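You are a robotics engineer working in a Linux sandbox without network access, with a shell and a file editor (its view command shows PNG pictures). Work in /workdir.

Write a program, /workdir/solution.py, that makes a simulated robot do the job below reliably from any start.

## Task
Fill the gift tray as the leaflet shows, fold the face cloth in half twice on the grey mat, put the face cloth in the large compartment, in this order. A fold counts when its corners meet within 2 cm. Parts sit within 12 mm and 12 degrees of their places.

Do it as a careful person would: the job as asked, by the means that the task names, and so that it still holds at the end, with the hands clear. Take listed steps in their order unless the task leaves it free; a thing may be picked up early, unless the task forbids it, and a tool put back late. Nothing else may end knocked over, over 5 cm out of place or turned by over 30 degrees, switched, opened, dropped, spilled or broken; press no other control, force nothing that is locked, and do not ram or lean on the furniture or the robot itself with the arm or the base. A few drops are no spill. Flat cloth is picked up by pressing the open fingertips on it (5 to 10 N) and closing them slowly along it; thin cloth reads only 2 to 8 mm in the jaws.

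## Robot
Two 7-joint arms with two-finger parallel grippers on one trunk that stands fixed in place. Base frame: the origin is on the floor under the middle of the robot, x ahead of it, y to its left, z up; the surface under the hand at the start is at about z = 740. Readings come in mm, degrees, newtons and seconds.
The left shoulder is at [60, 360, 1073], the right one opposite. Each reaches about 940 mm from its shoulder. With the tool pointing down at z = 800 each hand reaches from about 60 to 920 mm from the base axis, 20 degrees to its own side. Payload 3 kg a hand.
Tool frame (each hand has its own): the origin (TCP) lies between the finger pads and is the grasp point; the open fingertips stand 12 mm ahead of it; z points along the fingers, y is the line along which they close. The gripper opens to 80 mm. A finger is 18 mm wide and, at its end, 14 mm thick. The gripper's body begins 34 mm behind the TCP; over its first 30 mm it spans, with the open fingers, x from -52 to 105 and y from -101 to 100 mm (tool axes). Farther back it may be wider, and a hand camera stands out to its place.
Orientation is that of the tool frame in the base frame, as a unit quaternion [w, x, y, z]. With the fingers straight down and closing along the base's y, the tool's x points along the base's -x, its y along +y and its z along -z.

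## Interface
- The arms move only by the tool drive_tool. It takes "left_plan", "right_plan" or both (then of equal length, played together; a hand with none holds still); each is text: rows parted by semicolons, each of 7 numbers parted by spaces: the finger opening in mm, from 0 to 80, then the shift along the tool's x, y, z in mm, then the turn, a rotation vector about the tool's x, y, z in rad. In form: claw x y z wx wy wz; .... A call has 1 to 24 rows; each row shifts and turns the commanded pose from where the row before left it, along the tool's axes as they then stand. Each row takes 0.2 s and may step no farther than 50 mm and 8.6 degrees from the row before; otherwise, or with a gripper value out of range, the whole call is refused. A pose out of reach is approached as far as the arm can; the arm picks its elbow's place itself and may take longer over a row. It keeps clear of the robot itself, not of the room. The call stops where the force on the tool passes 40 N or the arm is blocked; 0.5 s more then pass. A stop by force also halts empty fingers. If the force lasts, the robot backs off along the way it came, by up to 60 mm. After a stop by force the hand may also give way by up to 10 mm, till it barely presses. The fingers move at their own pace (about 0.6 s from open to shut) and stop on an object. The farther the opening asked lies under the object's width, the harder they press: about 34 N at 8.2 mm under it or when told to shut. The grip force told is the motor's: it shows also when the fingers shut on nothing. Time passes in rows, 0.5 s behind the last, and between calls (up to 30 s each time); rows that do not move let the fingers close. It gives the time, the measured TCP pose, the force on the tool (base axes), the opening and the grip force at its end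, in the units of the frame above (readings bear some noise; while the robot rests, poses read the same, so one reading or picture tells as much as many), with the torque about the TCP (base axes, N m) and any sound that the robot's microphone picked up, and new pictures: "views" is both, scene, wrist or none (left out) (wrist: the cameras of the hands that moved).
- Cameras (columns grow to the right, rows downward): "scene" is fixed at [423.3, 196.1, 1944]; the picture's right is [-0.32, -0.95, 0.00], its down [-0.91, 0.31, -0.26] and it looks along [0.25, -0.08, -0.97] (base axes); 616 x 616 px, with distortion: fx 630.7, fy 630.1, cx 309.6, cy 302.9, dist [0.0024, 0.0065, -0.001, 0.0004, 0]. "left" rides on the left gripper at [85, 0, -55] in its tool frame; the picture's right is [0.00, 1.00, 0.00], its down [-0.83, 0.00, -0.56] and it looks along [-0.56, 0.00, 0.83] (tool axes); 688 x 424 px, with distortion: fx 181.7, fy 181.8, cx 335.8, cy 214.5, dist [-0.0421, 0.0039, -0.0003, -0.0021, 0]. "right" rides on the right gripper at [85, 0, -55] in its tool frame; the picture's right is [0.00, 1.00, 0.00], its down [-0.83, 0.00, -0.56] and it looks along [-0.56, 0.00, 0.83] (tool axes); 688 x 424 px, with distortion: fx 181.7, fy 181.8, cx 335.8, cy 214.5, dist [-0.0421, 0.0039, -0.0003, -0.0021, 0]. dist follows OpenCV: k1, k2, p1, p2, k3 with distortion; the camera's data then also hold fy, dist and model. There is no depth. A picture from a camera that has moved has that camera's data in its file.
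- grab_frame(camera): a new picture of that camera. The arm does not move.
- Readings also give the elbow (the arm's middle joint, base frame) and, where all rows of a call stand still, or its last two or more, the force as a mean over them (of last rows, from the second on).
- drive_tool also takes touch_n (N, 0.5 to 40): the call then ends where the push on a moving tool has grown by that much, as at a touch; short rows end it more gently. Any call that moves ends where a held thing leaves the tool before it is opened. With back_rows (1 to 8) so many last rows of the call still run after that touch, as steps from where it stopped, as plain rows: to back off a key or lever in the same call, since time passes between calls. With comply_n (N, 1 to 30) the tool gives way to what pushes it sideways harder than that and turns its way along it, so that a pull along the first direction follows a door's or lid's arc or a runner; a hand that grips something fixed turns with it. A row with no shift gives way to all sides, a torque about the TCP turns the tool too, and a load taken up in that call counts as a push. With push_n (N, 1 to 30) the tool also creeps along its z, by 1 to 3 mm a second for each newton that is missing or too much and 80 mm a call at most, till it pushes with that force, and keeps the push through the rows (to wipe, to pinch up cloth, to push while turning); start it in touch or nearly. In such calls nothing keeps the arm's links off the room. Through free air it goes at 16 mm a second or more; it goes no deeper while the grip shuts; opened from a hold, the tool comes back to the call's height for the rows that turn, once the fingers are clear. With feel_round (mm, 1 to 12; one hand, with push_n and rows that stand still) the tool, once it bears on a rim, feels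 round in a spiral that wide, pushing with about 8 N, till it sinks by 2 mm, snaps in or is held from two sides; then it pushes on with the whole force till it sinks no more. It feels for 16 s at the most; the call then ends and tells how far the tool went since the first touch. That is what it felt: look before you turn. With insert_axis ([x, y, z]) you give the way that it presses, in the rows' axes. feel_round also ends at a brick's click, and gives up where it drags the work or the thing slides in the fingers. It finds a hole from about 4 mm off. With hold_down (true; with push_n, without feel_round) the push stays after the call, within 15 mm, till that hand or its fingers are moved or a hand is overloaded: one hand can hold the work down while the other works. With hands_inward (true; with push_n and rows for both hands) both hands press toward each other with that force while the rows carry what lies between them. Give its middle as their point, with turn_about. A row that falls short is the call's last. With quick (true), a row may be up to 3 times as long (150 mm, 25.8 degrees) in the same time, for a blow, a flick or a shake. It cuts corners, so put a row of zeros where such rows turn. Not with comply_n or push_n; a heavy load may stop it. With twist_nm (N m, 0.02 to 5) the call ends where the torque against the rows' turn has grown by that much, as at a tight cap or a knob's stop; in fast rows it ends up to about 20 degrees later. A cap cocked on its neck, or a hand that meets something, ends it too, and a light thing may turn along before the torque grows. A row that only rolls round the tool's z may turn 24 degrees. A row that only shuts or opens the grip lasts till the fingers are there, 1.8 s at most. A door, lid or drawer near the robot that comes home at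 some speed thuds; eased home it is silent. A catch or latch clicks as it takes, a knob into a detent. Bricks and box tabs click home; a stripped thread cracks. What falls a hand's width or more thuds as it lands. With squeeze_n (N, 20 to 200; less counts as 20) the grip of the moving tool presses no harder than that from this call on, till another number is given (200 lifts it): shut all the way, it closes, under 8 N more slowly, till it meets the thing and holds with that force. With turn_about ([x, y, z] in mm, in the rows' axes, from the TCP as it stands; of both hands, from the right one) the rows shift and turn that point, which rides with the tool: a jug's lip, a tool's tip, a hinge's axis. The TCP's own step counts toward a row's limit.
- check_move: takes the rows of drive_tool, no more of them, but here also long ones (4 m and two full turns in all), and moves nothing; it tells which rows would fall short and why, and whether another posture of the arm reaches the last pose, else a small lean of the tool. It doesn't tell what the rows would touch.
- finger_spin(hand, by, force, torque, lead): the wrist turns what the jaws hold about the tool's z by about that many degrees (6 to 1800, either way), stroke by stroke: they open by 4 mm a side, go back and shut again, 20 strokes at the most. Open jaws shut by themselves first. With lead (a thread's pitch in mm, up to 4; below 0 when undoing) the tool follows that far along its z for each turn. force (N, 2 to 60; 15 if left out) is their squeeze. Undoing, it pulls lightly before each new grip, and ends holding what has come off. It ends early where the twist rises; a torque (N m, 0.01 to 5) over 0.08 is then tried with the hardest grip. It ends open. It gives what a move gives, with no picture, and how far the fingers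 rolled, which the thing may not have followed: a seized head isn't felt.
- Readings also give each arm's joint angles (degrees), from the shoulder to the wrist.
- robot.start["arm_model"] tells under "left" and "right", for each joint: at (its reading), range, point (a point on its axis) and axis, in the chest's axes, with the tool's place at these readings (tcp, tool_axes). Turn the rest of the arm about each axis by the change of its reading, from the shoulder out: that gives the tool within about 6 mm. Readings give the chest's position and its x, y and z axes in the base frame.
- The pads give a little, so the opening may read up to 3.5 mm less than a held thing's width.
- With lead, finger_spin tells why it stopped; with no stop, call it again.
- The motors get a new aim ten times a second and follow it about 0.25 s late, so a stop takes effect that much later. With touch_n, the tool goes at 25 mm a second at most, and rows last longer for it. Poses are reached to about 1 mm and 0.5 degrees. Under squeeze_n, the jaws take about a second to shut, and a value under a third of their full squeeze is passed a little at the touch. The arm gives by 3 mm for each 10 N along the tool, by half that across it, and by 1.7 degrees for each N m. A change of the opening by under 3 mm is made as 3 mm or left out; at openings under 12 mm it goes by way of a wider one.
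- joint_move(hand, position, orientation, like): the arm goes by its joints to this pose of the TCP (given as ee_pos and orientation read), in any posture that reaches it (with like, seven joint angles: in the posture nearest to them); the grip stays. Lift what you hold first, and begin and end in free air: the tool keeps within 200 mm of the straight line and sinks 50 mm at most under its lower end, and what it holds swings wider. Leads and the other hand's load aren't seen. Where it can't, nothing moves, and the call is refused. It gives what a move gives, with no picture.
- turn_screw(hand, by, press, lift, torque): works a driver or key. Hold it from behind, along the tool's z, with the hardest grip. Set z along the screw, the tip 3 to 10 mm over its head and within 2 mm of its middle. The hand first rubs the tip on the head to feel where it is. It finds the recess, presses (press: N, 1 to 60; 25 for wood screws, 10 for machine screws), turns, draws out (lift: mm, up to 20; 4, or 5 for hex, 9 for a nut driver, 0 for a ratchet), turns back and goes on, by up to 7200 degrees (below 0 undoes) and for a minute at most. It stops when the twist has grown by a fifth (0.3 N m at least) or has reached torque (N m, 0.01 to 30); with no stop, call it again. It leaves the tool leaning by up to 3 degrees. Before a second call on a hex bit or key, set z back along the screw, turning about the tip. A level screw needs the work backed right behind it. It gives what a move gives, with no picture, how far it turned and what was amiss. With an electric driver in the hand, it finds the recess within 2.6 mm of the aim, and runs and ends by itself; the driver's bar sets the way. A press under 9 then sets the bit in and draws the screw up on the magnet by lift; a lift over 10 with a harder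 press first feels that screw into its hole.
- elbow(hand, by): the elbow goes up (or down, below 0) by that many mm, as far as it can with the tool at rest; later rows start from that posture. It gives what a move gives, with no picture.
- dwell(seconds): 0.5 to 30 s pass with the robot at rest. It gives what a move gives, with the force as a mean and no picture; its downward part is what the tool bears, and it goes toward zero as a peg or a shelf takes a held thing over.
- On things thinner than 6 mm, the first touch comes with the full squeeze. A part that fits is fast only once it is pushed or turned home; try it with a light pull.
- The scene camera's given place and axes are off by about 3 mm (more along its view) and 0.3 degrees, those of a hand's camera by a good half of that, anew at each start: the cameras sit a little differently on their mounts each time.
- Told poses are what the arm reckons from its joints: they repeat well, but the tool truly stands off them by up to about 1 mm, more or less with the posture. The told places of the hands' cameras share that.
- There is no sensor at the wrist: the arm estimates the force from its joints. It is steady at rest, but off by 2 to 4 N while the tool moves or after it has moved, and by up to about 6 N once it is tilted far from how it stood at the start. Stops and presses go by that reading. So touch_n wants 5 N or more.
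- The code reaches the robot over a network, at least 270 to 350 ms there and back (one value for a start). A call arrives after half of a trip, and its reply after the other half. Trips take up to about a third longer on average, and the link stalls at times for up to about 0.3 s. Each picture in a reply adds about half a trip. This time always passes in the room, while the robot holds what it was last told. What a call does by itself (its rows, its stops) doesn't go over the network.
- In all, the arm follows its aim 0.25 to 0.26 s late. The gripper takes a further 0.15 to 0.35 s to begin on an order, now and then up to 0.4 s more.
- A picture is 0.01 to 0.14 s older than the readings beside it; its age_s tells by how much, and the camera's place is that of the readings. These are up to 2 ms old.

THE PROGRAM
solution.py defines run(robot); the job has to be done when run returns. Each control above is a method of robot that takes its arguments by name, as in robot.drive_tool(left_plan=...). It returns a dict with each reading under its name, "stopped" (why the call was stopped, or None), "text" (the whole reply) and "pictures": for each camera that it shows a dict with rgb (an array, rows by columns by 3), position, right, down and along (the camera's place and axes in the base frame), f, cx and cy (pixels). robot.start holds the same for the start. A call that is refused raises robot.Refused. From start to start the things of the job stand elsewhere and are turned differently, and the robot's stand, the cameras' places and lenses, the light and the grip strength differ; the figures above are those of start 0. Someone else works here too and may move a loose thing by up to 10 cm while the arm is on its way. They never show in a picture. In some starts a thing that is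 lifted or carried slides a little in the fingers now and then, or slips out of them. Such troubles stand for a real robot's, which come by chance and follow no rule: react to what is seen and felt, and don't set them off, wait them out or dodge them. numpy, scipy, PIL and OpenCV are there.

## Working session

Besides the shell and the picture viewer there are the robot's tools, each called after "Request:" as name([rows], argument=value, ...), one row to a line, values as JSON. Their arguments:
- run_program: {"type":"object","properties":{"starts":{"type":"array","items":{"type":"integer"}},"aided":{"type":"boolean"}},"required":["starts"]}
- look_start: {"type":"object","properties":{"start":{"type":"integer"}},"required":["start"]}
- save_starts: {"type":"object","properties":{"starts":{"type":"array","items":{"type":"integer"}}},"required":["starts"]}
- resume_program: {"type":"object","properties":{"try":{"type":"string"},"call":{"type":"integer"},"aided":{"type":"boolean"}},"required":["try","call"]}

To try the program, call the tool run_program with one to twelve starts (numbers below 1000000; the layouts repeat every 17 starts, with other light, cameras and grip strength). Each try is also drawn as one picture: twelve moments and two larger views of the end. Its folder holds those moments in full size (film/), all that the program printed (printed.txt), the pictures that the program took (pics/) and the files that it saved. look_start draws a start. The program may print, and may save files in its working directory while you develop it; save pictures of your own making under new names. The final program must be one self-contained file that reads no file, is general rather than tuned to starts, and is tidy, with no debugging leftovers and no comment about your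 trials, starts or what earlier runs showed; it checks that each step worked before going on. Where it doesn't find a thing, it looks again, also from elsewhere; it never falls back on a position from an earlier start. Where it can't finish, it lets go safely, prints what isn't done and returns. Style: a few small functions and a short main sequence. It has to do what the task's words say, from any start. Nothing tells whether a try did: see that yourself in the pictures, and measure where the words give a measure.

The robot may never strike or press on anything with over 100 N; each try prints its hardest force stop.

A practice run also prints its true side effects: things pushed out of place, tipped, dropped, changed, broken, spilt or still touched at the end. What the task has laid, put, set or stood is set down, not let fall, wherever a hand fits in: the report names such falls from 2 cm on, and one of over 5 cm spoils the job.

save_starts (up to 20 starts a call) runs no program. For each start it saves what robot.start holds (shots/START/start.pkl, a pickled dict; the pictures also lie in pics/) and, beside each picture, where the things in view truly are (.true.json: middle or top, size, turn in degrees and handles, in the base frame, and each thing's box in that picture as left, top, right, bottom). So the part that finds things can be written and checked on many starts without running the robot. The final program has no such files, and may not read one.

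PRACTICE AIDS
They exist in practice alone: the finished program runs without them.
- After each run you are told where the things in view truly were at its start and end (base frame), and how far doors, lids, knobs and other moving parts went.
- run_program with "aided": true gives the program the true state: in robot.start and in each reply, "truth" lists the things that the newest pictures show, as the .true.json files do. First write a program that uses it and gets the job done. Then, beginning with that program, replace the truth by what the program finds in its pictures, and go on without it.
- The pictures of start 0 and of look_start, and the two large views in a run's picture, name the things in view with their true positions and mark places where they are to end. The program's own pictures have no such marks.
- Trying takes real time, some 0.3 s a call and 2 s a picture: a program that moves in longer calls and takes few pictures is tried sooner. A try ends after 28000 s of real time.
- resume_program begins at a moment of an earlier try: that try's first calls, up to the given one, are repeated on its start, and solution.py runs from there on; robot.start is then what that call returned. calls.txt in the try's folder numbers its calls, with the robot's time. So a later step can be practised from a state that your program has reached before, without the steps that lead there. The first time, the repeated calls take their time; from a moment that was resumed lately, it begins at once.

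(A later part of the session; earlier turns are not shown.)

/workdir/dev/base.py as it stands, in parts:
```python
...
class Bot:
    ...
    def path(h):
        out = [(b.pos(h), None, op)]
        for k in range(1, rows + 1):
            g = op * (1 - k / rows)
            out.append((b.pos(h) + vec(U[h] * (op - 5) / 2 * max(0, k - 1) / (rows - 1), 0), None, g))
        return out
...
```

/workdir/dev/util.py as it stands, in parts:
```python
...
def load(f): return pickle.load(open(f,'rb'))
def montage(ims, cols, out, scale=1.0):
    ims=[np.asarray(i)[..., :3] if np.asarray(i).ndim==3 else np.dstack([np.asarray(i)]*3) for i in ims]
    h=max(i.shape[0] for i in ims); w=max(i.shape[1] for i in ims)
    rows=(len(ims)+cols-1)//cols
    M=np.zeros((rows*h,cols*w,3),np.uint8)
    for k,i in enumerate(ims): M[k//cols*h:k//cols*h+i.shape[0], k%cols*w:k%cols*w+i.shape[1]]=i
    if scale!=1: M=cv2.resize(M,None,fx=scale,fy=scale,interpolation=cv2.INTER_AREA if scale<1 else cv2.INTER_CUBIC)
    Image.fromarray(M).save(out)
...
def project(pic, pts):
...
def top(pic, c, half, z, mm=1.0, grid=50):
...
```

View /tmp/a.png

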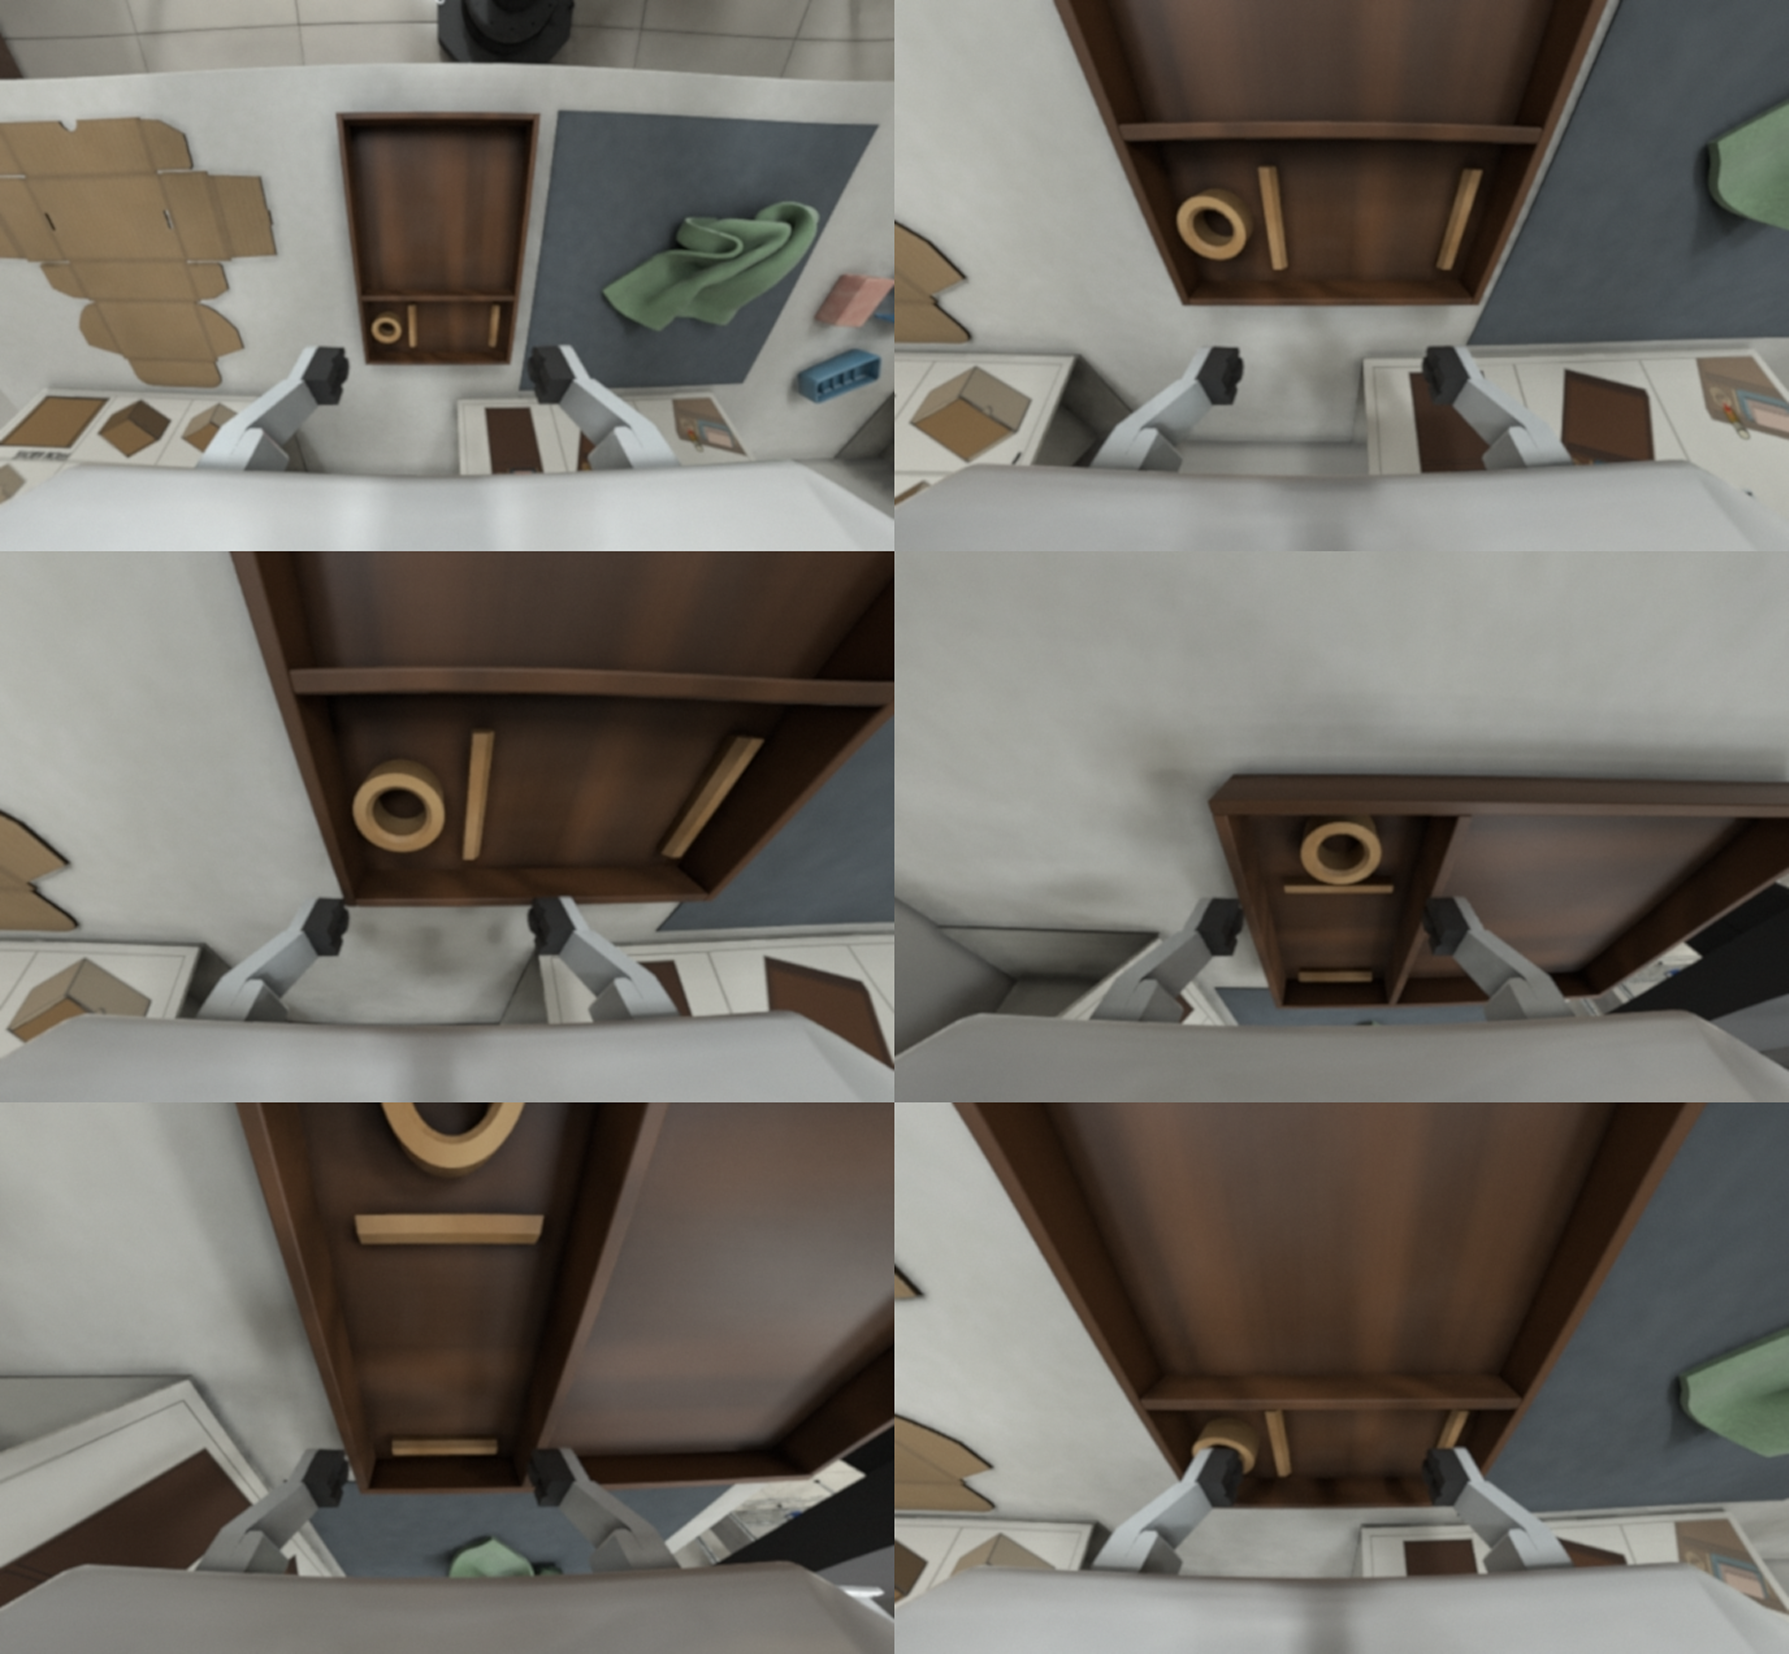

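View /tmp/b.png

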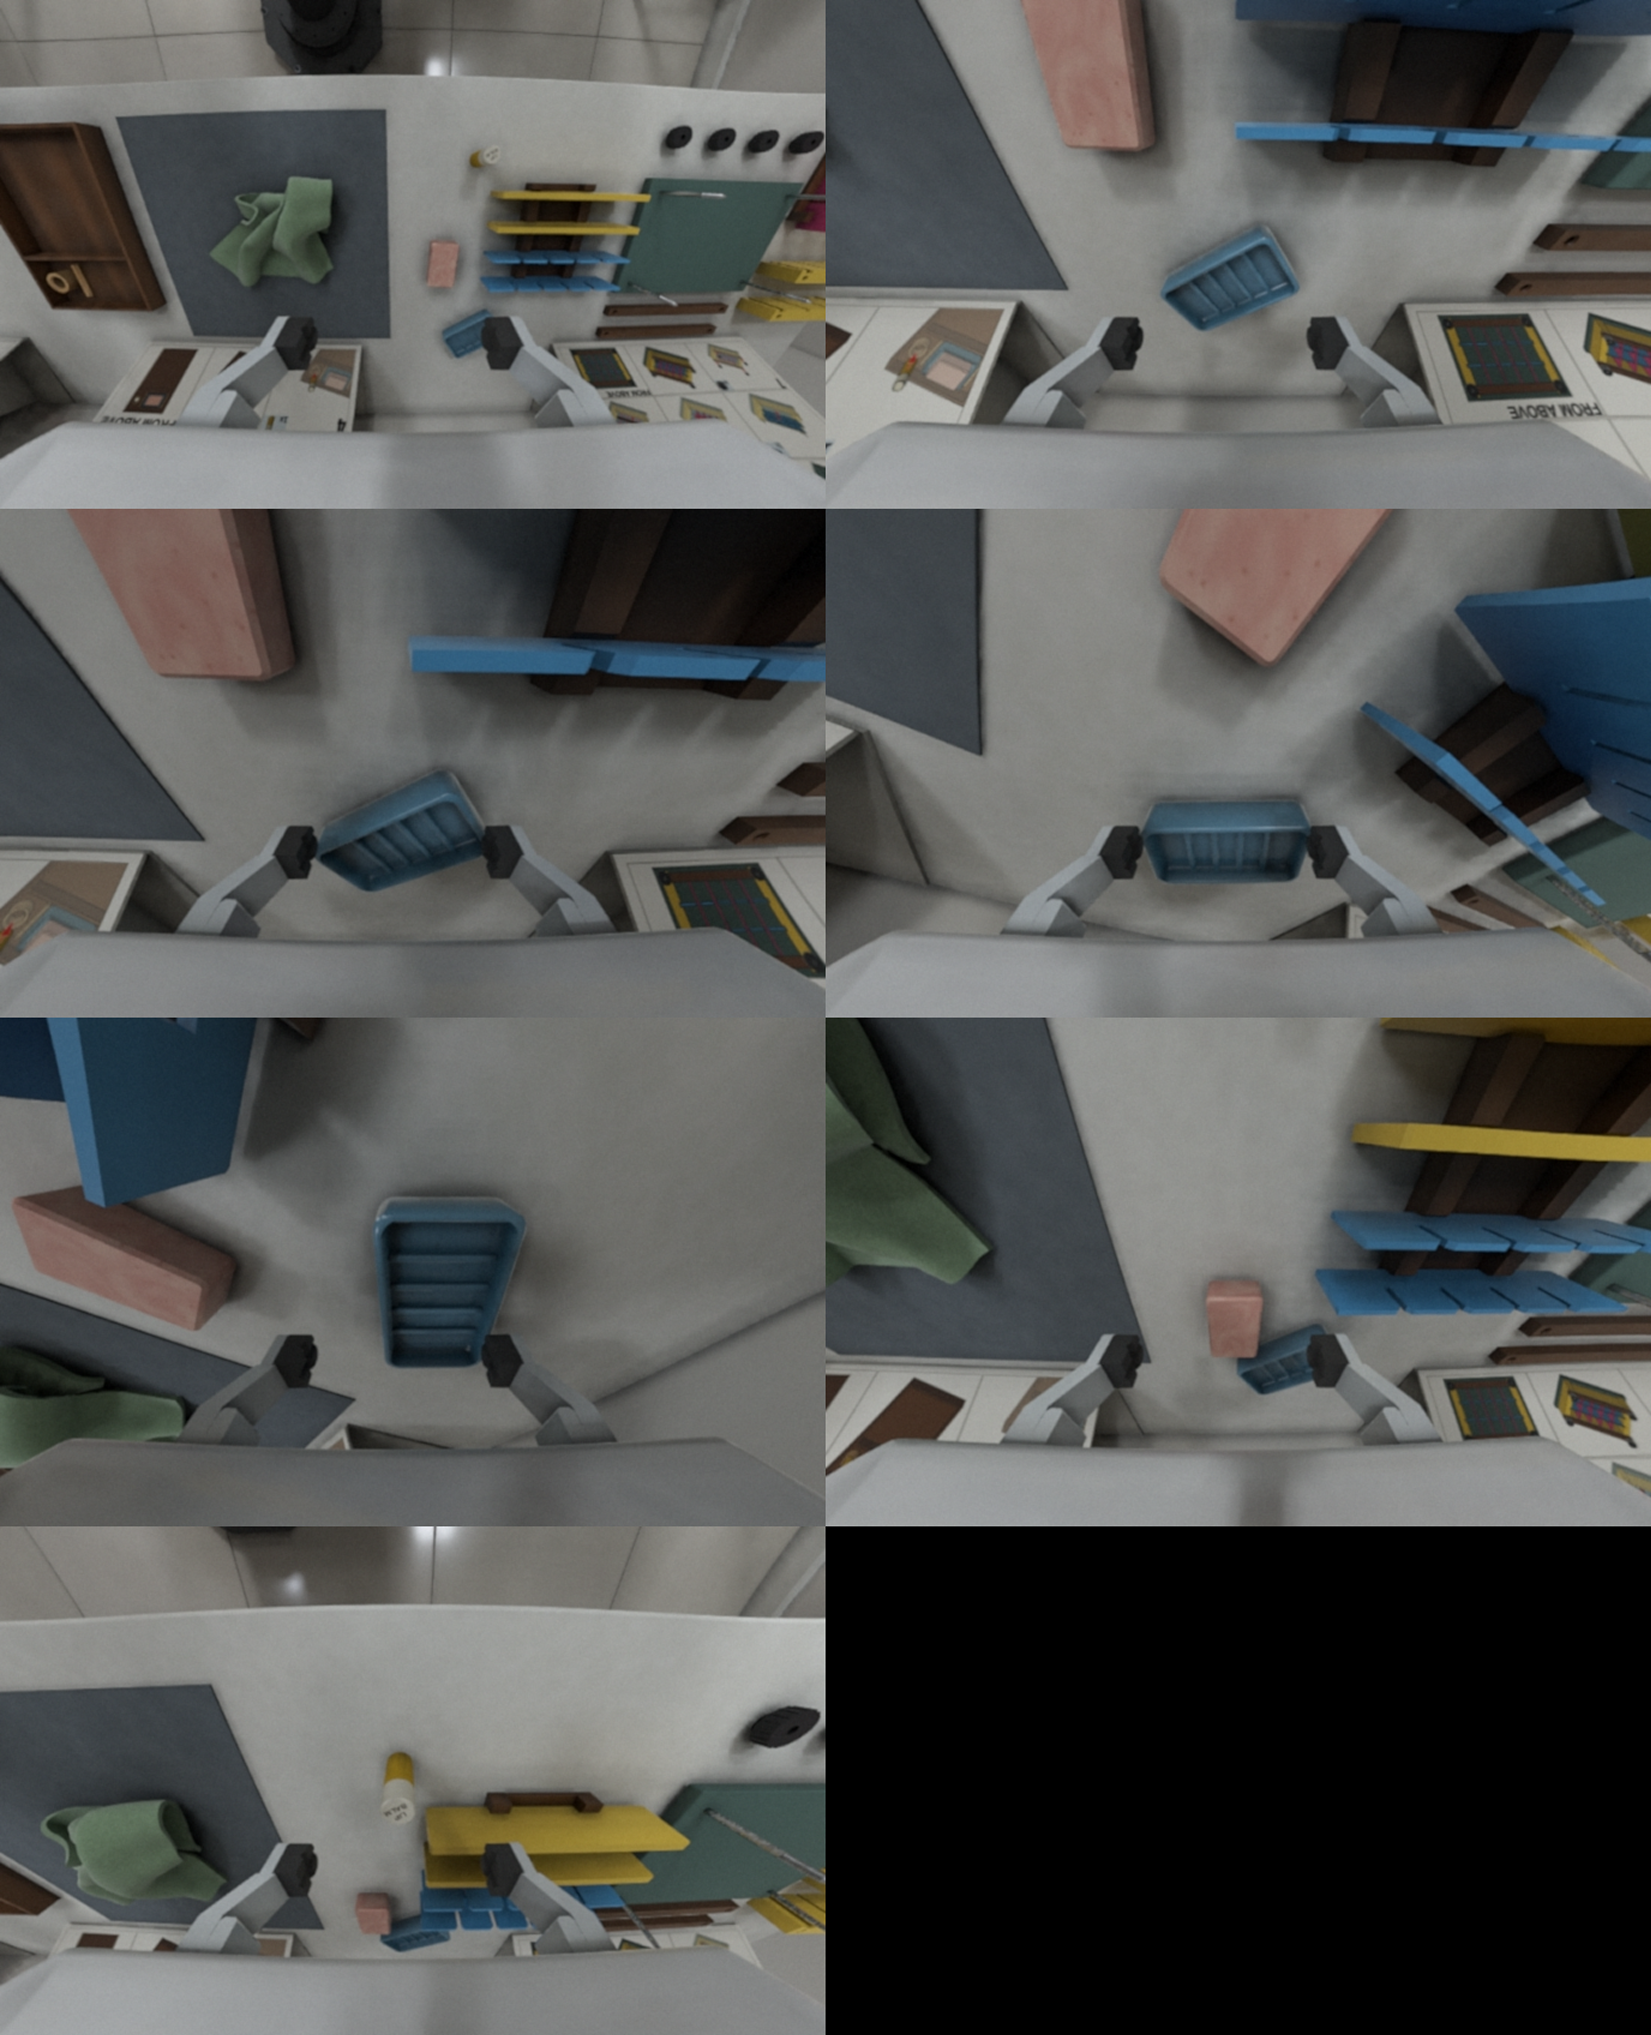

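```bash
cd /workdir && cat > /tmp/m.py <<'E'
import sys; sys.path.insert(0,'dev')
from util import *
P={k:load(f'runs/002_start0/{k}_right.pkl')['pic'] for k in 'abcdef'}
def ray(pic,uv):
    K=np.array([[pic['f'],0,pic['cx']],[0,pic['fy'],pic['cy']],[0,0,1]])
    n=cv2.undistortPoints(np.array(uv,float).reshape(-1,1,2),K,np.array(pic['dist'],float)).reshape(-1,2)
    return n[:,:1]*pic['right']+n[:,1:]*pic['down']+pic['along']
# sweep z for photo-consistency
for name,c,half in (('ring',(772,-290),22),('rail1',(772,-257),12),('rail2',(772,-150),12)):
  for z in np.arange(748,774,2):
    T=[top(P[k],c,half,z,0.5,0).astype(float) for k in ('bcd' if name!='rail2' else 'bce')]
    T=[(t[...,1]>np.percentile(t[...,1],97)*.75).astype(float) for t in T]
    print(name,z,round(np.var(T,axis=0).mean(),4))
ims=[top(P[k],(772,-225),105,z,0.4,25) for z in (752,766) for k in 'bcd']
montage(ims,3,'/tmp/a.png',1)
E
python3 /tmp/m.py
```

```text
ring 748 0.135
ring 750 0.1365
ring 752 0.1348
ring 754 0.1277
ring 756 0.1153
ring 758 0.0883
ring 760 0.0483
ring 762 0.0285
ring 764 0.0547
ring 766 0.0862
ring 768 0.0962
ring 770 0.1012
ring 772 0.1033
rail1 748 0.133
rail1 750 0.1192
rail1 752 0.0874
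rail1 754 0.0691
rail1 756 0.0768
rail1 758 0.1164
rail1 760 0.127
rail1 762 0.1194
rail1 764 0.1136
rail1 766 0.2107
rail1 768 0.2201
rail1 770 0.2222
rail1 772 0.222
rail2 748 0.1077
rail2 750 0.0831
rail2 752 0.0604
rail2 754 0.0471
rail2 756 0.0467
rail2 758 0.0664
rail2 760 0.0763
rail2 762 0.085
rail2 764 0.0732
rail2 766 0.1894
rail2 768 0.2074
rail2 770 0.2114
rail2 772 0.0621
```

View /tmp/a.png

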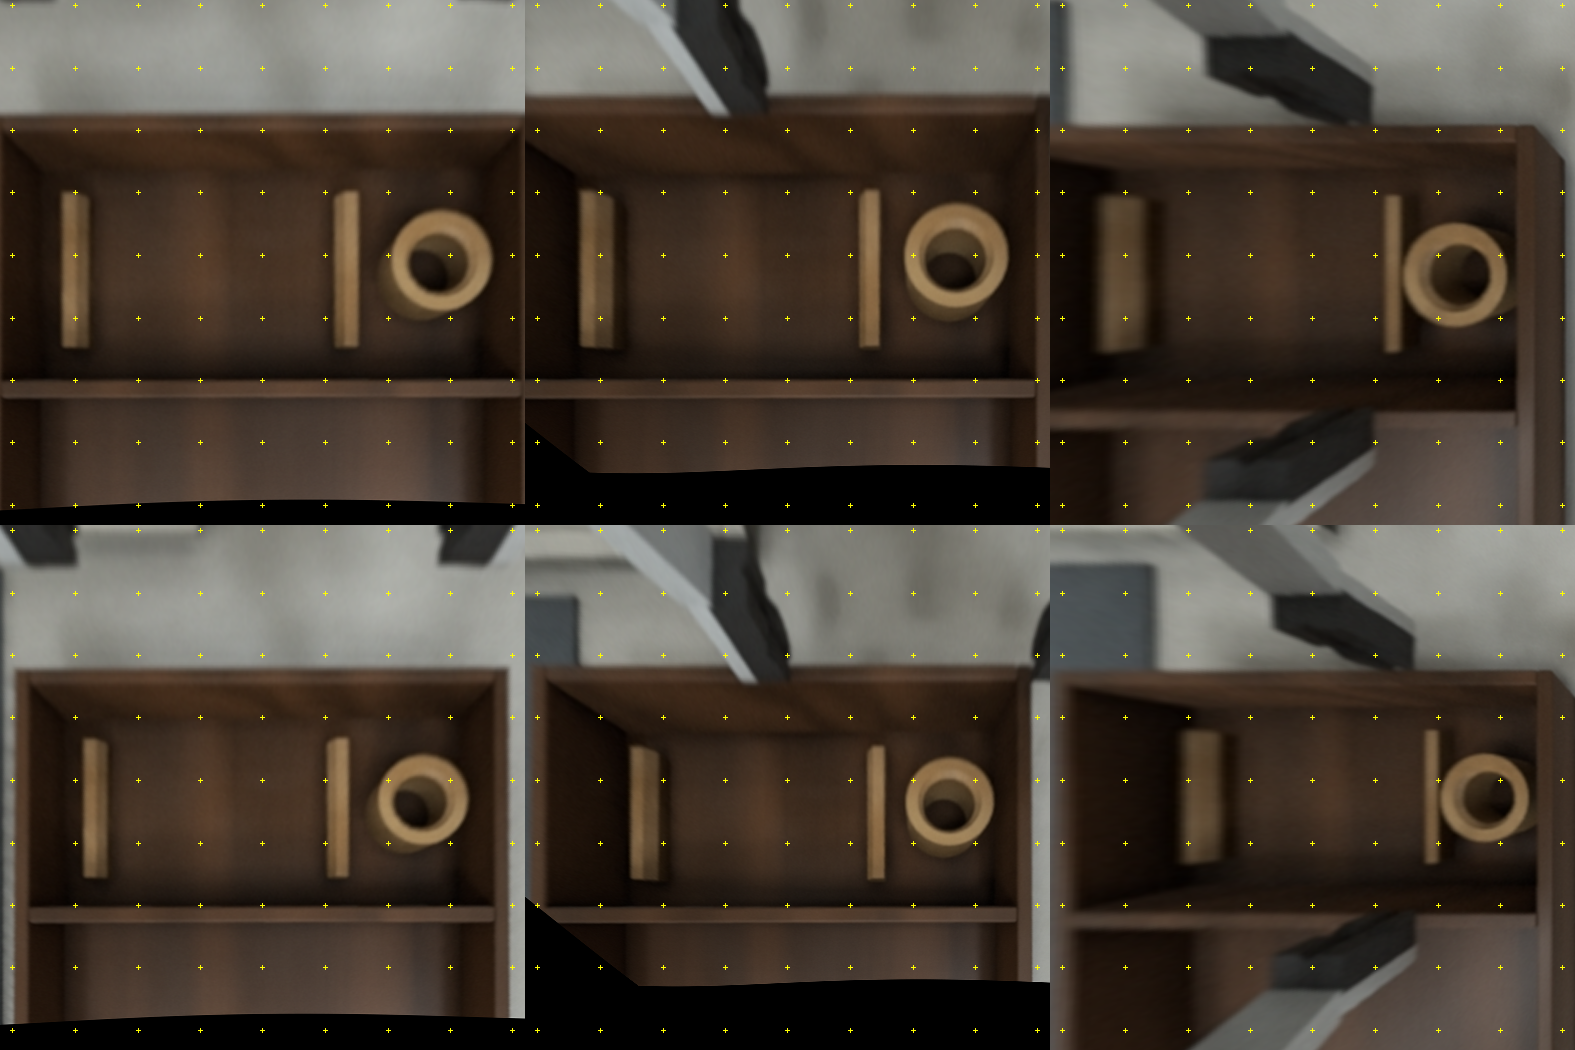

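```bash
cd /workdir && cat > /tmp/m.py <<'E'
import sys; sys.path.insert(0,'dev')
from util import *
P={k:load(f'runs/002_start0/{k}_right.pkl')['pic'] for k in 'abcdef'}
L={k:load(f'runs/002_start0/{k}_left.pkl')['pic'] for k in 'abcdef'}
ims=[top(P['b'],(770,-205),70,754,0.28,10),top(P['e'],(770,-205),70,754,0.28,10),top(P['c'],(770,-290),30,762,0.12,10)]
ims+=[top(L[k],(870,426),70,764,0.28,10) for k in 'bde']
montage(ims,3,'/tmp/a.png',1)
E
python3 /tmp/m.py
```

```text
(no output)
```

View /tmp/a.png

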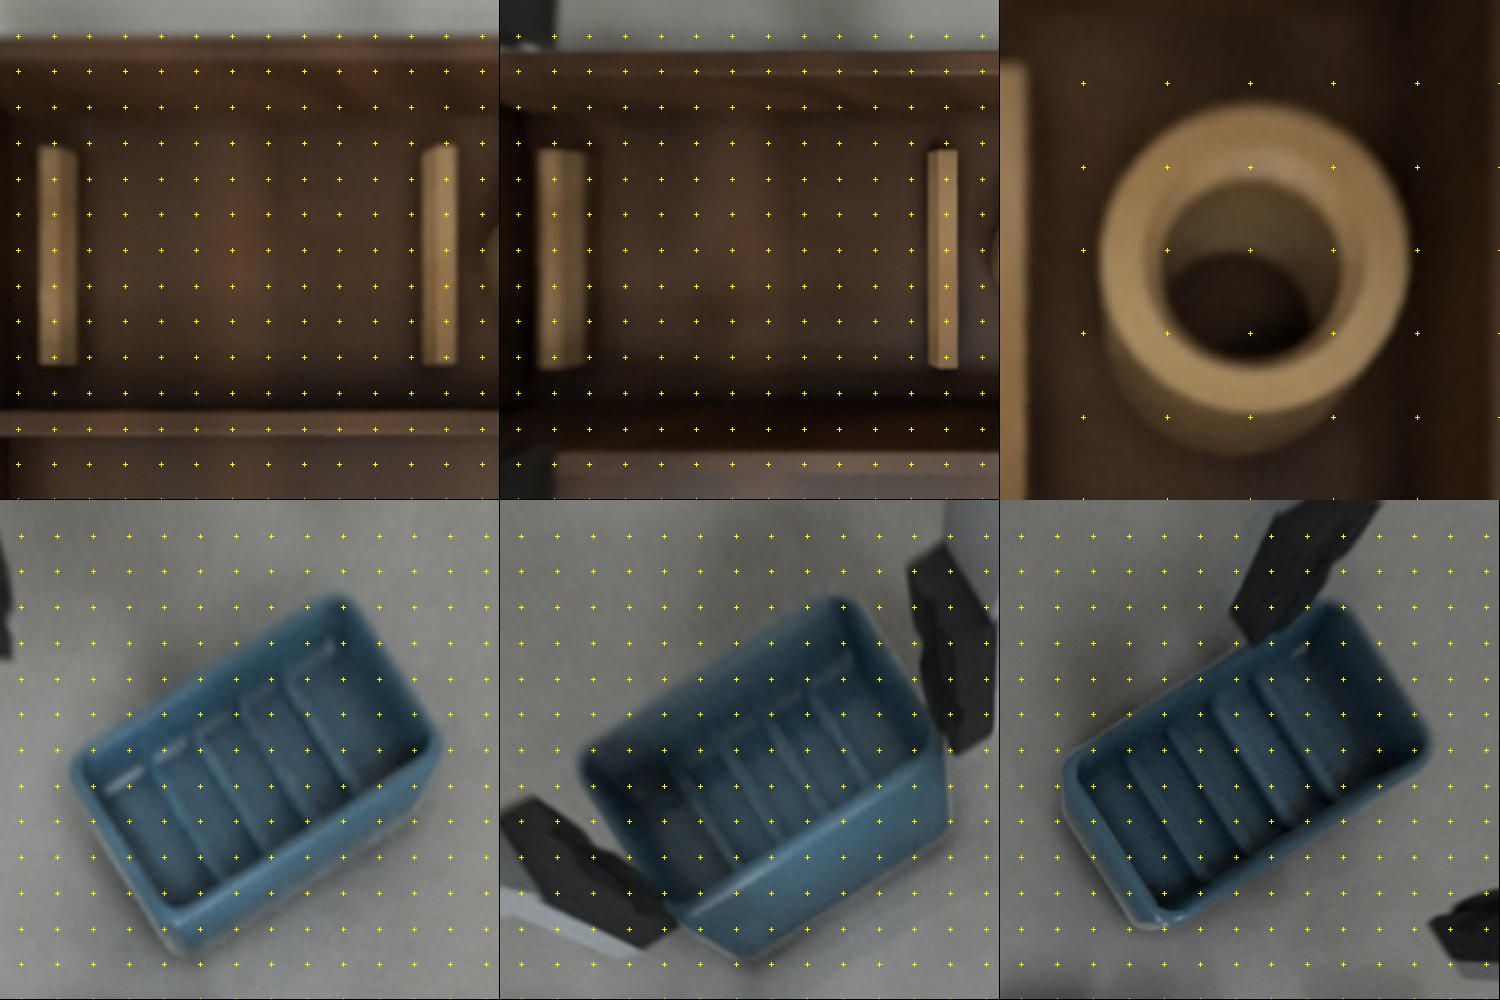

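```bash
cd /workdir && cat > /tmp/m.py <<'E'
import sys; sys.path.insert(0,'dev')
from util import *
for s in range(17):
    T={}
    for c in ('scene','left','right'):
        for t in json.load(open(f'shots/{s}/pics/000_{c}.true.json'))['things']:
            T.setdefault(t['name'],t)
    m=np.array(T['grey mat']['top'][:2]) if 'grey mat' in T else np.array([655,-10])
    S=load(f'shots/{s}/start.pkl')
    print(s,m,*[(n[:6],(np.array(T[n]['centre'][:2])-m).astype(int).tolist(),int(T[n]['yaw'])) if n in T else None for n in ('soap dish','gift soap','lip balm stick','gift tray')], np.round(S['left_ee_pos']),np.round(S['right_ee_pos']))
names=set()
for s in range(17):
    for c in ('scene','left','right'):
        for t in json.load(open(f'shots/{s}/pics/000_{c}.true.json'))['things']:
            if t['name'] not in names and 'mailer' not in t['name']: names.add(t['name']); print(s,t)
montage([load(f'shots/{s}/start.pkl')['pictures']['scene']['rgb'] for s in (3,15,7,16,9,11)],3,'/tmp/a.png')
E
python3 /tmp/m.py
```

```text
0 [705.  90.] ('soap d', [165, 336], -58) ('gift s', [31, 274], -3) ('lip ba', [-123, 317], -60) ('gift t', [-30, -315], -90) [ 318.  692. 1004.] [ 515. -137.  980.]
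1 [655. -10.] ('soap d', [-38, 261], 155) ('gift s', [-153, 280], 153) ('lip ba', [118, 248], -96) ('gift t', [-30, -315], -90) [457. 728. 988.] [ 543. -184. 1072.]
2 [655.  90.] ('soap d', [151, 317], -154) ('gift s', [-153, 308], 93) ('lip ba', [-45, 262], -97) ('gift t', [-30, -315], -90) [ 601.  359. 1047.] [ 537.  -93. 1002.]
3 [655. -10.] ('soap d', [275, 224], 33) ('gift s', [-144, 261], -73) ('lip ba', [-11, 285], 88) ('gift t', [-30, -315], -90) [ 368.  645. 1034.] [ 563. -188. 1061.]
4 [705. -10.] ('soap d', [83, 227], -8) ('gift s', [-72, 244], 96) ('lip ba', [-112, 320], 96) ('gift t', [-30, -315], -90) [ 467.  251. 1002.] [ 537. -277. 1087.]
5 [705.  40.] ('soap d', [51, 238], -27) ('gift s', [-153, 299], -72) ('lip ba', [-52, 251], 4) ('gift t', [-30, -315], -90) [ 636.  272. 1025.] [ 481. -199.  986.]
6 [655. -60.] ('soap d', [43, 273], 88) ('gift s', [-55, 262], 57) ('lip ba', [154, 307], 98) ('gift t', [-30, -315], -90) [ 514.  195. 1036.] [ 474. -286. 1087.]
7 [655. -10.] ('soap d', [-139, 273], 1) ('gift s', [-34, 247], 162) ('lip ba', [-16, 306], -176) ('gift t', [-30, -315], -90) [ 512.  176. 1016.] [ 470. -218.  998.]
8 [655.  40.] ('soap d', [-126, 265], -127) ('gift s', [185, 300], 38) ('lip ba', [50, 282], 58) ('gift t', [-30, -315], -90) [ 602.  344. 1033.] [ 502. -124. 1049.]
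9 [655. -10.] ('soap d', [-13, 270], -4) ('gift s', [-136, 250], -32) ('lip ba', [78, 303], -12) ('gift t', [-30, -315], -90) [454. 731. 987.] [ 478. -231. 1084.]
10 [655. -10.] ('soap d', [-58, 240], 91) ('gift s', [-160, 260], 164) ('lip ba', [70, 260], 128) ('gift t', [-30, -315], -90) [600. 284. 992.] [ 550. -240. 1081.]
11 [655. -10.] ('soap d', [194, 275], 28) ('gift s', [-154, 366], -27) ('lip ba', [-54, 252], 153) ('gift t', [-30, -315], -90) [509. 288. 992.] [ 521. -245. 1054.]
12 [655. -10.] ('soap d', [4, 269], 106) ('gift s', [-169, 366], -130) ('lip ba', [-83, 277], -71) ('gift t', [-30, -315], -90) [ 576.  250. 1078.] [ 579. -188. 1084.]
13 [655 -10] ('soap d', [-24, 298], -62) ('gift s', [-169, 354], -122) ('lip ba', [98, 273], -114) ('gift t', [-30, -265], -90) [ 512.  210. 1077.] [ 594. -188. 1059.]
14 [705.  40.] ('soap d', [58, 262], -177) ('gift s', [-178, 324], 163) ('lip ba', [-95, 228], 166) ('gift t', [-30, -315], -90) [ 572.  279. 1022.] [ 581. -227. 1053.]
15 [655.  40.] ('soap d', [24, 265], -142) ('gift s', [-104, 251], -106) ('lip ba', [280, 171], 36) ('gift t', [-30, -315], -90) [ 436.  749. 1000.] [ 578. -162. 1027.]
16 [655. -10.] ('soap d', [-67, 224], 143) ('gift s', [108, 253], -22) ('lip ba', [-157, 307], -23) ('gift t', [-30, -315], -90) [ 620.  284. 1049.] [ 567. -244. 1073.]
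0 {'name': 'soap dish', 'centre': [870.0, 426.0, 752.0], 'size': [96.0, 58.0, 24.0], 'yaw': -58.0, 'tilt': 0, 'foot_top_z': [740.0, 764.0], 'box': [100, 266, 154, 319]}
0 {'name': 'gift soap', 'centre': [736.0, 364.0, 752.0], 'size': [72.0, 42.0, 24.0], 'yaw': -3.0, 'tilt': 0, 'foot_top_z': [740.0, 764.0], 'box': [161, 325, 192, 368]}
0 {'name': 'lip balm stick', 'centre': [582.0, 407.0, 770.0], 'size': [21.0, 21.0, 60.0], 'yaw': -60.0, 'tilt': 0, 'foot_top_z': [740.0, 800.0], 'box': [165, 422, 183, 436]}
0 {'name': 'face cloth', 'centre': [677.0, 124.0, 764.0], 'corners': [[746.0, 189.0, 745.0], [613.0, 206.0, 765.0], [632.0, 66.0, 758.0], [731.0, -3.0, 747.0]], 'top_z': 802.0, 'own_corners': [[686.0, 186.0, 746.0], [627.0, 113.0, 745.0], [721.0, -12.0, 745.0], [746.0, 189.0, 745.0]], 'lies_open': 0.32, 'box': [261, 280, 361, 381]}
0 {'name': 'grey mat', 'top': [705.0, 90.0, 742.0], 'size': [380.0, 370.0], 'yaw': -90.0}
0 {'name': 'large compartment', 'top': [628.0, -225.0, 746.0], 'size': [182.0, 182.0], 'yaw': -90.0}
0 {'name': 'gift tray', 'centre': [675.0, -225.0, 754.0], 'size': [194.0, 288.0, 28.0], 'yaw': -90.0, 'tilt': 0, 'foot_top_z': [740.0, 768.0], 'box': [398, 200, 525, 345]}
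0 {'name': 'thumb nut', 'centre': [545.0, 695.0, 748.0], 'size': [28.0, 28.0, 16.0], 'yaw': -90.0, 'tilt': 0, 'foot_top_z': [740.0, 756.0], 'box': [19, 494, 38, 511]}
0 {'name': 'side wall', 'centre': [627.0, 532.0, 768.0], 'size': [205.0, 8.0, 45.0], 'yaw': -90.0, 'tilt': 0, 'foot_top_z': [746.0, 791.0], 'box': [43, 407, 160, 449]}
1 {'name': 'short divider', 'centre': [555.0, 880.0, 768.0], 'size': [139.0, 4.0, 45.0], 'yaw': 0.0, 'tilt': 0, 'foot_top_z': [746.0, 791.0]}
1 {'name': 'slab mould base', 'centre': [645.0, 700.0, 784.0], 'size': [262.0, 190.0, 89.0], 'yaw': -90.0, 'tilt': 0, 'foot_top_z': [740.0, 829.0], 'box': [-5, 504, 68, 617]}
1 {'name': 'board holder', 'centre': [555.0, 940.0, 749.0], 'size': [112.0, 152.0, 18.0], 'yaw': 0.0, 'tilt': 0, 'foot_top_z': [740.0, 758.0]}
1 {'name': 'clamp bar', 'centre': [780.0, 700.0, 746.0], 'size': [248.0, 18.0, 12.0], 'yaw': -90.0, 'tilt': 0, 'foot_top_z': [740.0, 752.0]}
1 {'name': 'long divider', 'centre': [667.0, 432.0, 768.0], 'size': [205.0, 4.0, 45.0], 'yaw': -90.0, 'tilt': 0, 'foot_top_z': [746.0, 791.0], 'box': [21, 408, 120, 510]}
3 {'name': 'gift tray leaflet', 'centre': [946.0, -125.0, 873.0], 'size': [420.0, 193.0, 265.0], 'yaw': -91.0, 'tilt': 0, 'foot_top_z': [740.0, 1005.0], 'box': [108, 30, 311, 253]}
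```

View /tmp/a.png

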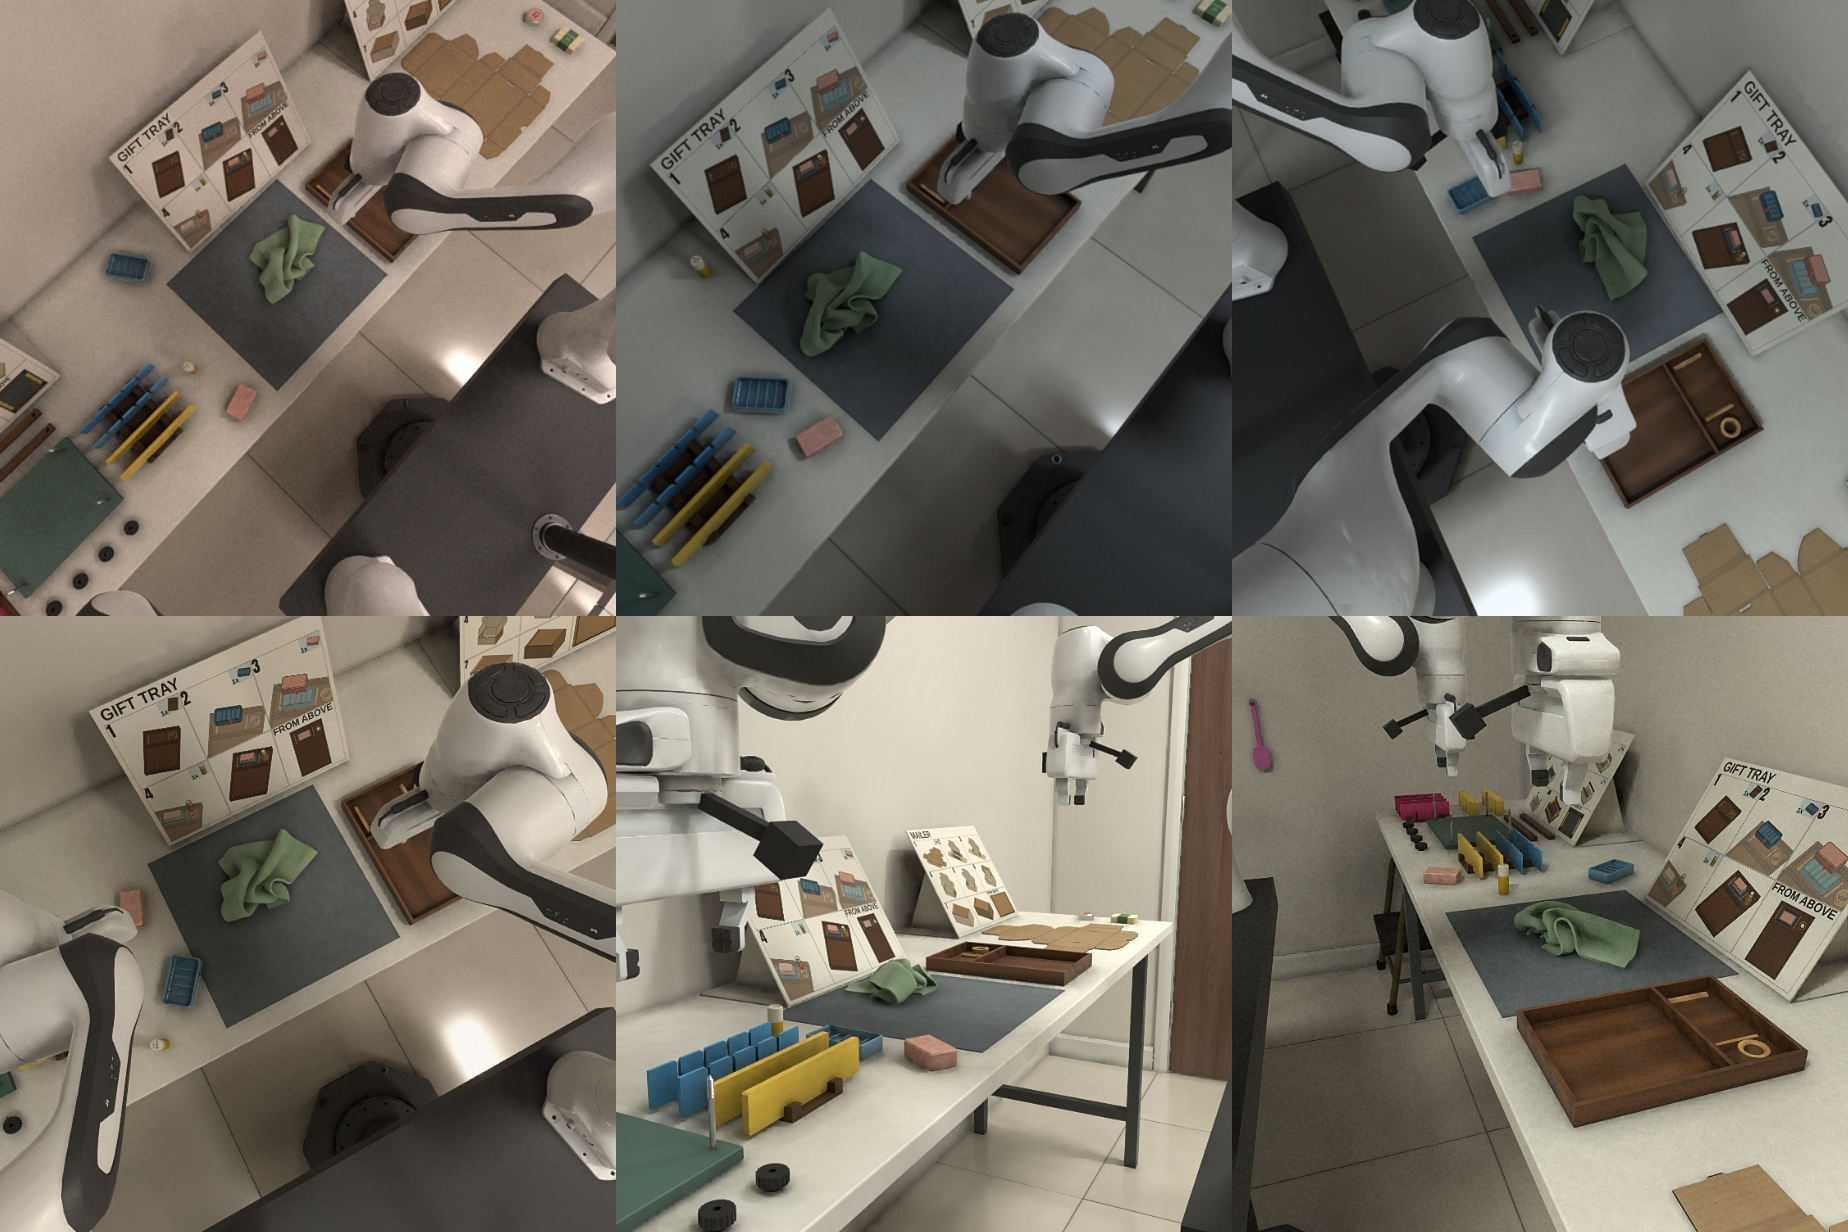

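```bash
cd /workdir && cat > /tmp/m.py <<'E'
import sys; sys.path.insert(0,'dev')
from util import *
ims=[]
for s in range(17):
    T={}
    for c in ('scene','left','right'):
        for t in json.load(open(f'shots/{s}/pics/000_{c}.true.json'))['things']:
            T.setdefault(t['name'],t)
    S=load(f'shots/{s}/start.pkl')
    tr=np.array(T['gift tray']['centre']); m=tr+(30,315,-12)
    for c in ('left','right'):
        p=S['pictures'][c]; im=cv2.GaussianBlur(p['rgb'],(0,0),0.8).astype(np.float32)
        def col(P):
            u,v=project(p,np.array(P)).round().astype(int)
            return im[v,u] if 0<=u<688 and 0<=v<262 else None
        w=[col(m+d) for d in ((-205,0,0),(-205,200,0),(-205,-200,0),(-205,450,0),(-130,450,0),(-100,-440,0))]
        w=np.median([x for x in w if x is not None],0)
        def hsv(P):
            x=col(P)
            if x is None: return '      -      '
            h=cv2.cvtColor((x/w).reshape(1,1,3).astype(np.float32),cv2.COLOR_RGB2HSV)[0,0]; return '%3.0f %.2f %.2f'%tuple(h)
        print('%2d'%s,c[0],w.astype(int),im[400,340].astype(int),'|'.join([hsv(np.array(T['soap dish']['centre'])+(0,0,6)),hsv(T['gift soap']['centre']),hsv(np.array(T['lip balm stick']['centre'])-(0,0,16)),hsv(T['face cloth']['centre']),hsv(m+(-160,0,0)),hsv(tr-(50,0,0))]))
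    if s in (1,3,6,9,11,15,16,8): ims.append(S['pictures']['right' if s in(1,3,9,15) else 'left']['rgb'])
montage(ims,2,'/tmp/a.png')
E
python3 /tmp/m.py
```

```text
 0 l [147 149 144] [164 167 168]       -      |      -      | 44 0.77 0.67|      -      |216 0.14 0.40|      -      
 0 r [165 167 161] [142 143 139]       -      | 12 0.26 0.90| 44 0.77 0.65|104 0.18 0.55|204 0.09 0.37| 24 0.43 0.50
 1 l [150 147 142] [159 160 159] 205 0.41 0.59| 10 0.23 1.15|      -      |109 0.19 0.59|      -      |      -      
 1 r [90 87 84] [88 87 87] 206 0.46 0.56| 11 0.26 1.11| 44 0.85 0.64|113 0.18 0.45|206 0.13 0.52| 18 0.44 0.47
 2 l [156 148 131] [144 140 131] 205 0.47 0.63| 10 0.24 1.01| 53 0.05 1.01|111 0.18 0.49|213 0.14 0.37| 25 0.40 0.46
 2 r [154 146 129] [116 109  98]       -      | 11 0.29 1.01| 45 0.81 0.76|108 0.19 0.46|203 0.11 0.37| 23 0.43 0.51
 3 l [145 139 129] [139 136 133]       -      |  5 0.27 0.97| 45 0.80 0.53|121 0.15 0.67|211 0.16 0.52|      -      
 3 r [155 147 138] [140 136 132]       -      | 10 0.30 0.83| 45 0.79 0.63|125 0.16 0.71|210 0.15 0.49| 22 0.39 0.45
 4 l [154 150 145] [158 156 160]       -      |  9 0.27 0.94| 45 0.73 0.92|      -      |212 0.17 0.58| 20 0.37 0.51
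 4 r [159 158 156] [155 155 160] 204 0.46 0.47| 10 0.30 0.87| 44 0.76 0.77|115 0.15 0.39|213 0.15 0.53| 23 0.43 0.51
 5 l [201 190 173] [176 170 163] 206 0.44 0.63|  8 0.20 1.05| 49 0.10 0.99|123 0.13 0.52|209 0.14 0.49| 22 0.36 0.50
 5 r [197 188 178] [147 139 131]       -      | 10 0.25 1.09| 46 0.76 0.82|      -      |216 0.11 0.46| 22 0.45 0.49
 6 l [140 132 122] [135 129 128] 208 0.40 0.48| 10 0.27 0.75| 46 0.75 0.66|128 0.15 0.30|214 0.18 0.61| 19 0.39 0.44
 6 r [140 134 125] [126 121 117] 206 0.45 0.35|  9 0.30 0.66| 47 0.72 0.62| 99 0.20 0.32|216 0.16 0.57| 22 0.44 0.46
 7 l [119 117 108] [132 132 131] 206 0.49 0.74|  5 0.27 1.09| 44 0.76 0.84|106 0.17 0.29|218 0.17 0.55| 20 0.37 0.55
 7 r [112 109  98] [108 106 100] 205 0.53 0.74|  8 0.24 1.10| 45 0.78 0.74|101 0.20 0.33|209 0.18 0.53| 24 0.42 0.56
 8 l [158 150 140] [143 140 138] 206 0.46 0.54| 10 0.27 0.87| 45 0.76 0.74|116 0.17 0.54|212 0.15 0.49| 23 0.37 0.47
 8 r [161 153 141] [136 130 124] 205 0.46 0.63|      -      | 46 0.79 0.67|112 0.18 0.29|211 0.12 0.46| 23 0.41 0.49
 9 l [149 146 132] [134 130 124] 201 0.39 0.45|  7 0.25 0.96|      -      |      -      |      -      |      -      
 9 r [170 172 161] [165 170 165] 206 0.42 0.45| 13 0.28 0.91| 45 0.78 0.62|119 0.16 0.48|219 0.12 0.57| 26 0.42 0.48
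10 l [140 139 127] [128 131 126] 207 0.46 0.53|  5 0.26 0.99| 45 0.72 0.61|126 0.15 0.69|213 0.16 0.54|      -      
10 r [155 156 145] [151 153 148] 204 0.50 0.42| 11 0.26 0.89| 46 0.80 0.59|125 0.16 0.43|212 0.16 0.48| 22 0.40 0.50
11 l [139 136 118] [137 136 127]       -      |  7 0.25 1.04| 44 0.76 0.81|109 0.17 0.55|218 0.16 0.53| 22 0.36 0.55
11 r [146 136 116] [152 143 130]       -      |  8 0.26 1.04| 45 0.81 0.81|107 0.15 0.45|206 0.14 0.48| 22 0.40 0.59
12 l [157 152 142] [165 163 159] 206 0.40 0.56|  8 0.25 1.06| 40 0.06 1.04|131 0.13 0.82|216 0.16 0.54| 22 0.37 0.52
12 r [176 174 167] [180 180 176] 204 0.41 0.48| 12 0.26 1.00| 44 0.77 0.67|128 0.17 0.82|206 0.14 0.52| 22 0.35 0.56
13 l [145 145 134] [141 141 137] 206 0.46 0.66|  4 0.26 1.06| 44 0.75 0.74|117 0.15 0.48|215 0.16 0.40| 20 0.41 0.49
13 r [145 144 130] [137 137 130] 205 0.51 0.49|  8 0.27 1.03| 46 0.79 0.60|126 0.14 0.45|214 0.14 0.38| 21 0.38 0.50
14 l [124 125 117] [120 120 120] 206 0.45 0.66|  7 0.26 1.05| 42 0.31 0.90|109 0.20 0.39|211 0.15 0.41| 23 0.41 0.45
14 r [161 151 136] [138 130 125] 206 0.49 0.58|  5 0.22 1.03| 45 0.78 0.70|122 0.15 0.44|216 0.14 0.41| 23 0.41 0.50
15 l [115 116 110] [112 112 111] 206 0.44 0.55|  7 0.29 1.13|      -      |102 0.26 0.32|      -      |      -      
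15 r [148 139 129] [122 116 110] 204 0.49 0.52| 10 0.29 0.97|      -      |102 0.22 0.37|208 0.11 0.34| 26 0.39 0.48
16 l [163 150 132] [148 136 126] 204 0.44 0.47| 11 0.30 0.81| 46 0.03 0.99|111 0.15 0.50|214 0.16 0.48| 22 0.39 0.46
16 r [165 162 146] [160 160 150] 204 0.43 0.48|  9 0.29 0.81| 44 0.78 0.73|120 0.14 0.49|214 0.15 0.49| 21 0.40 0.49
```

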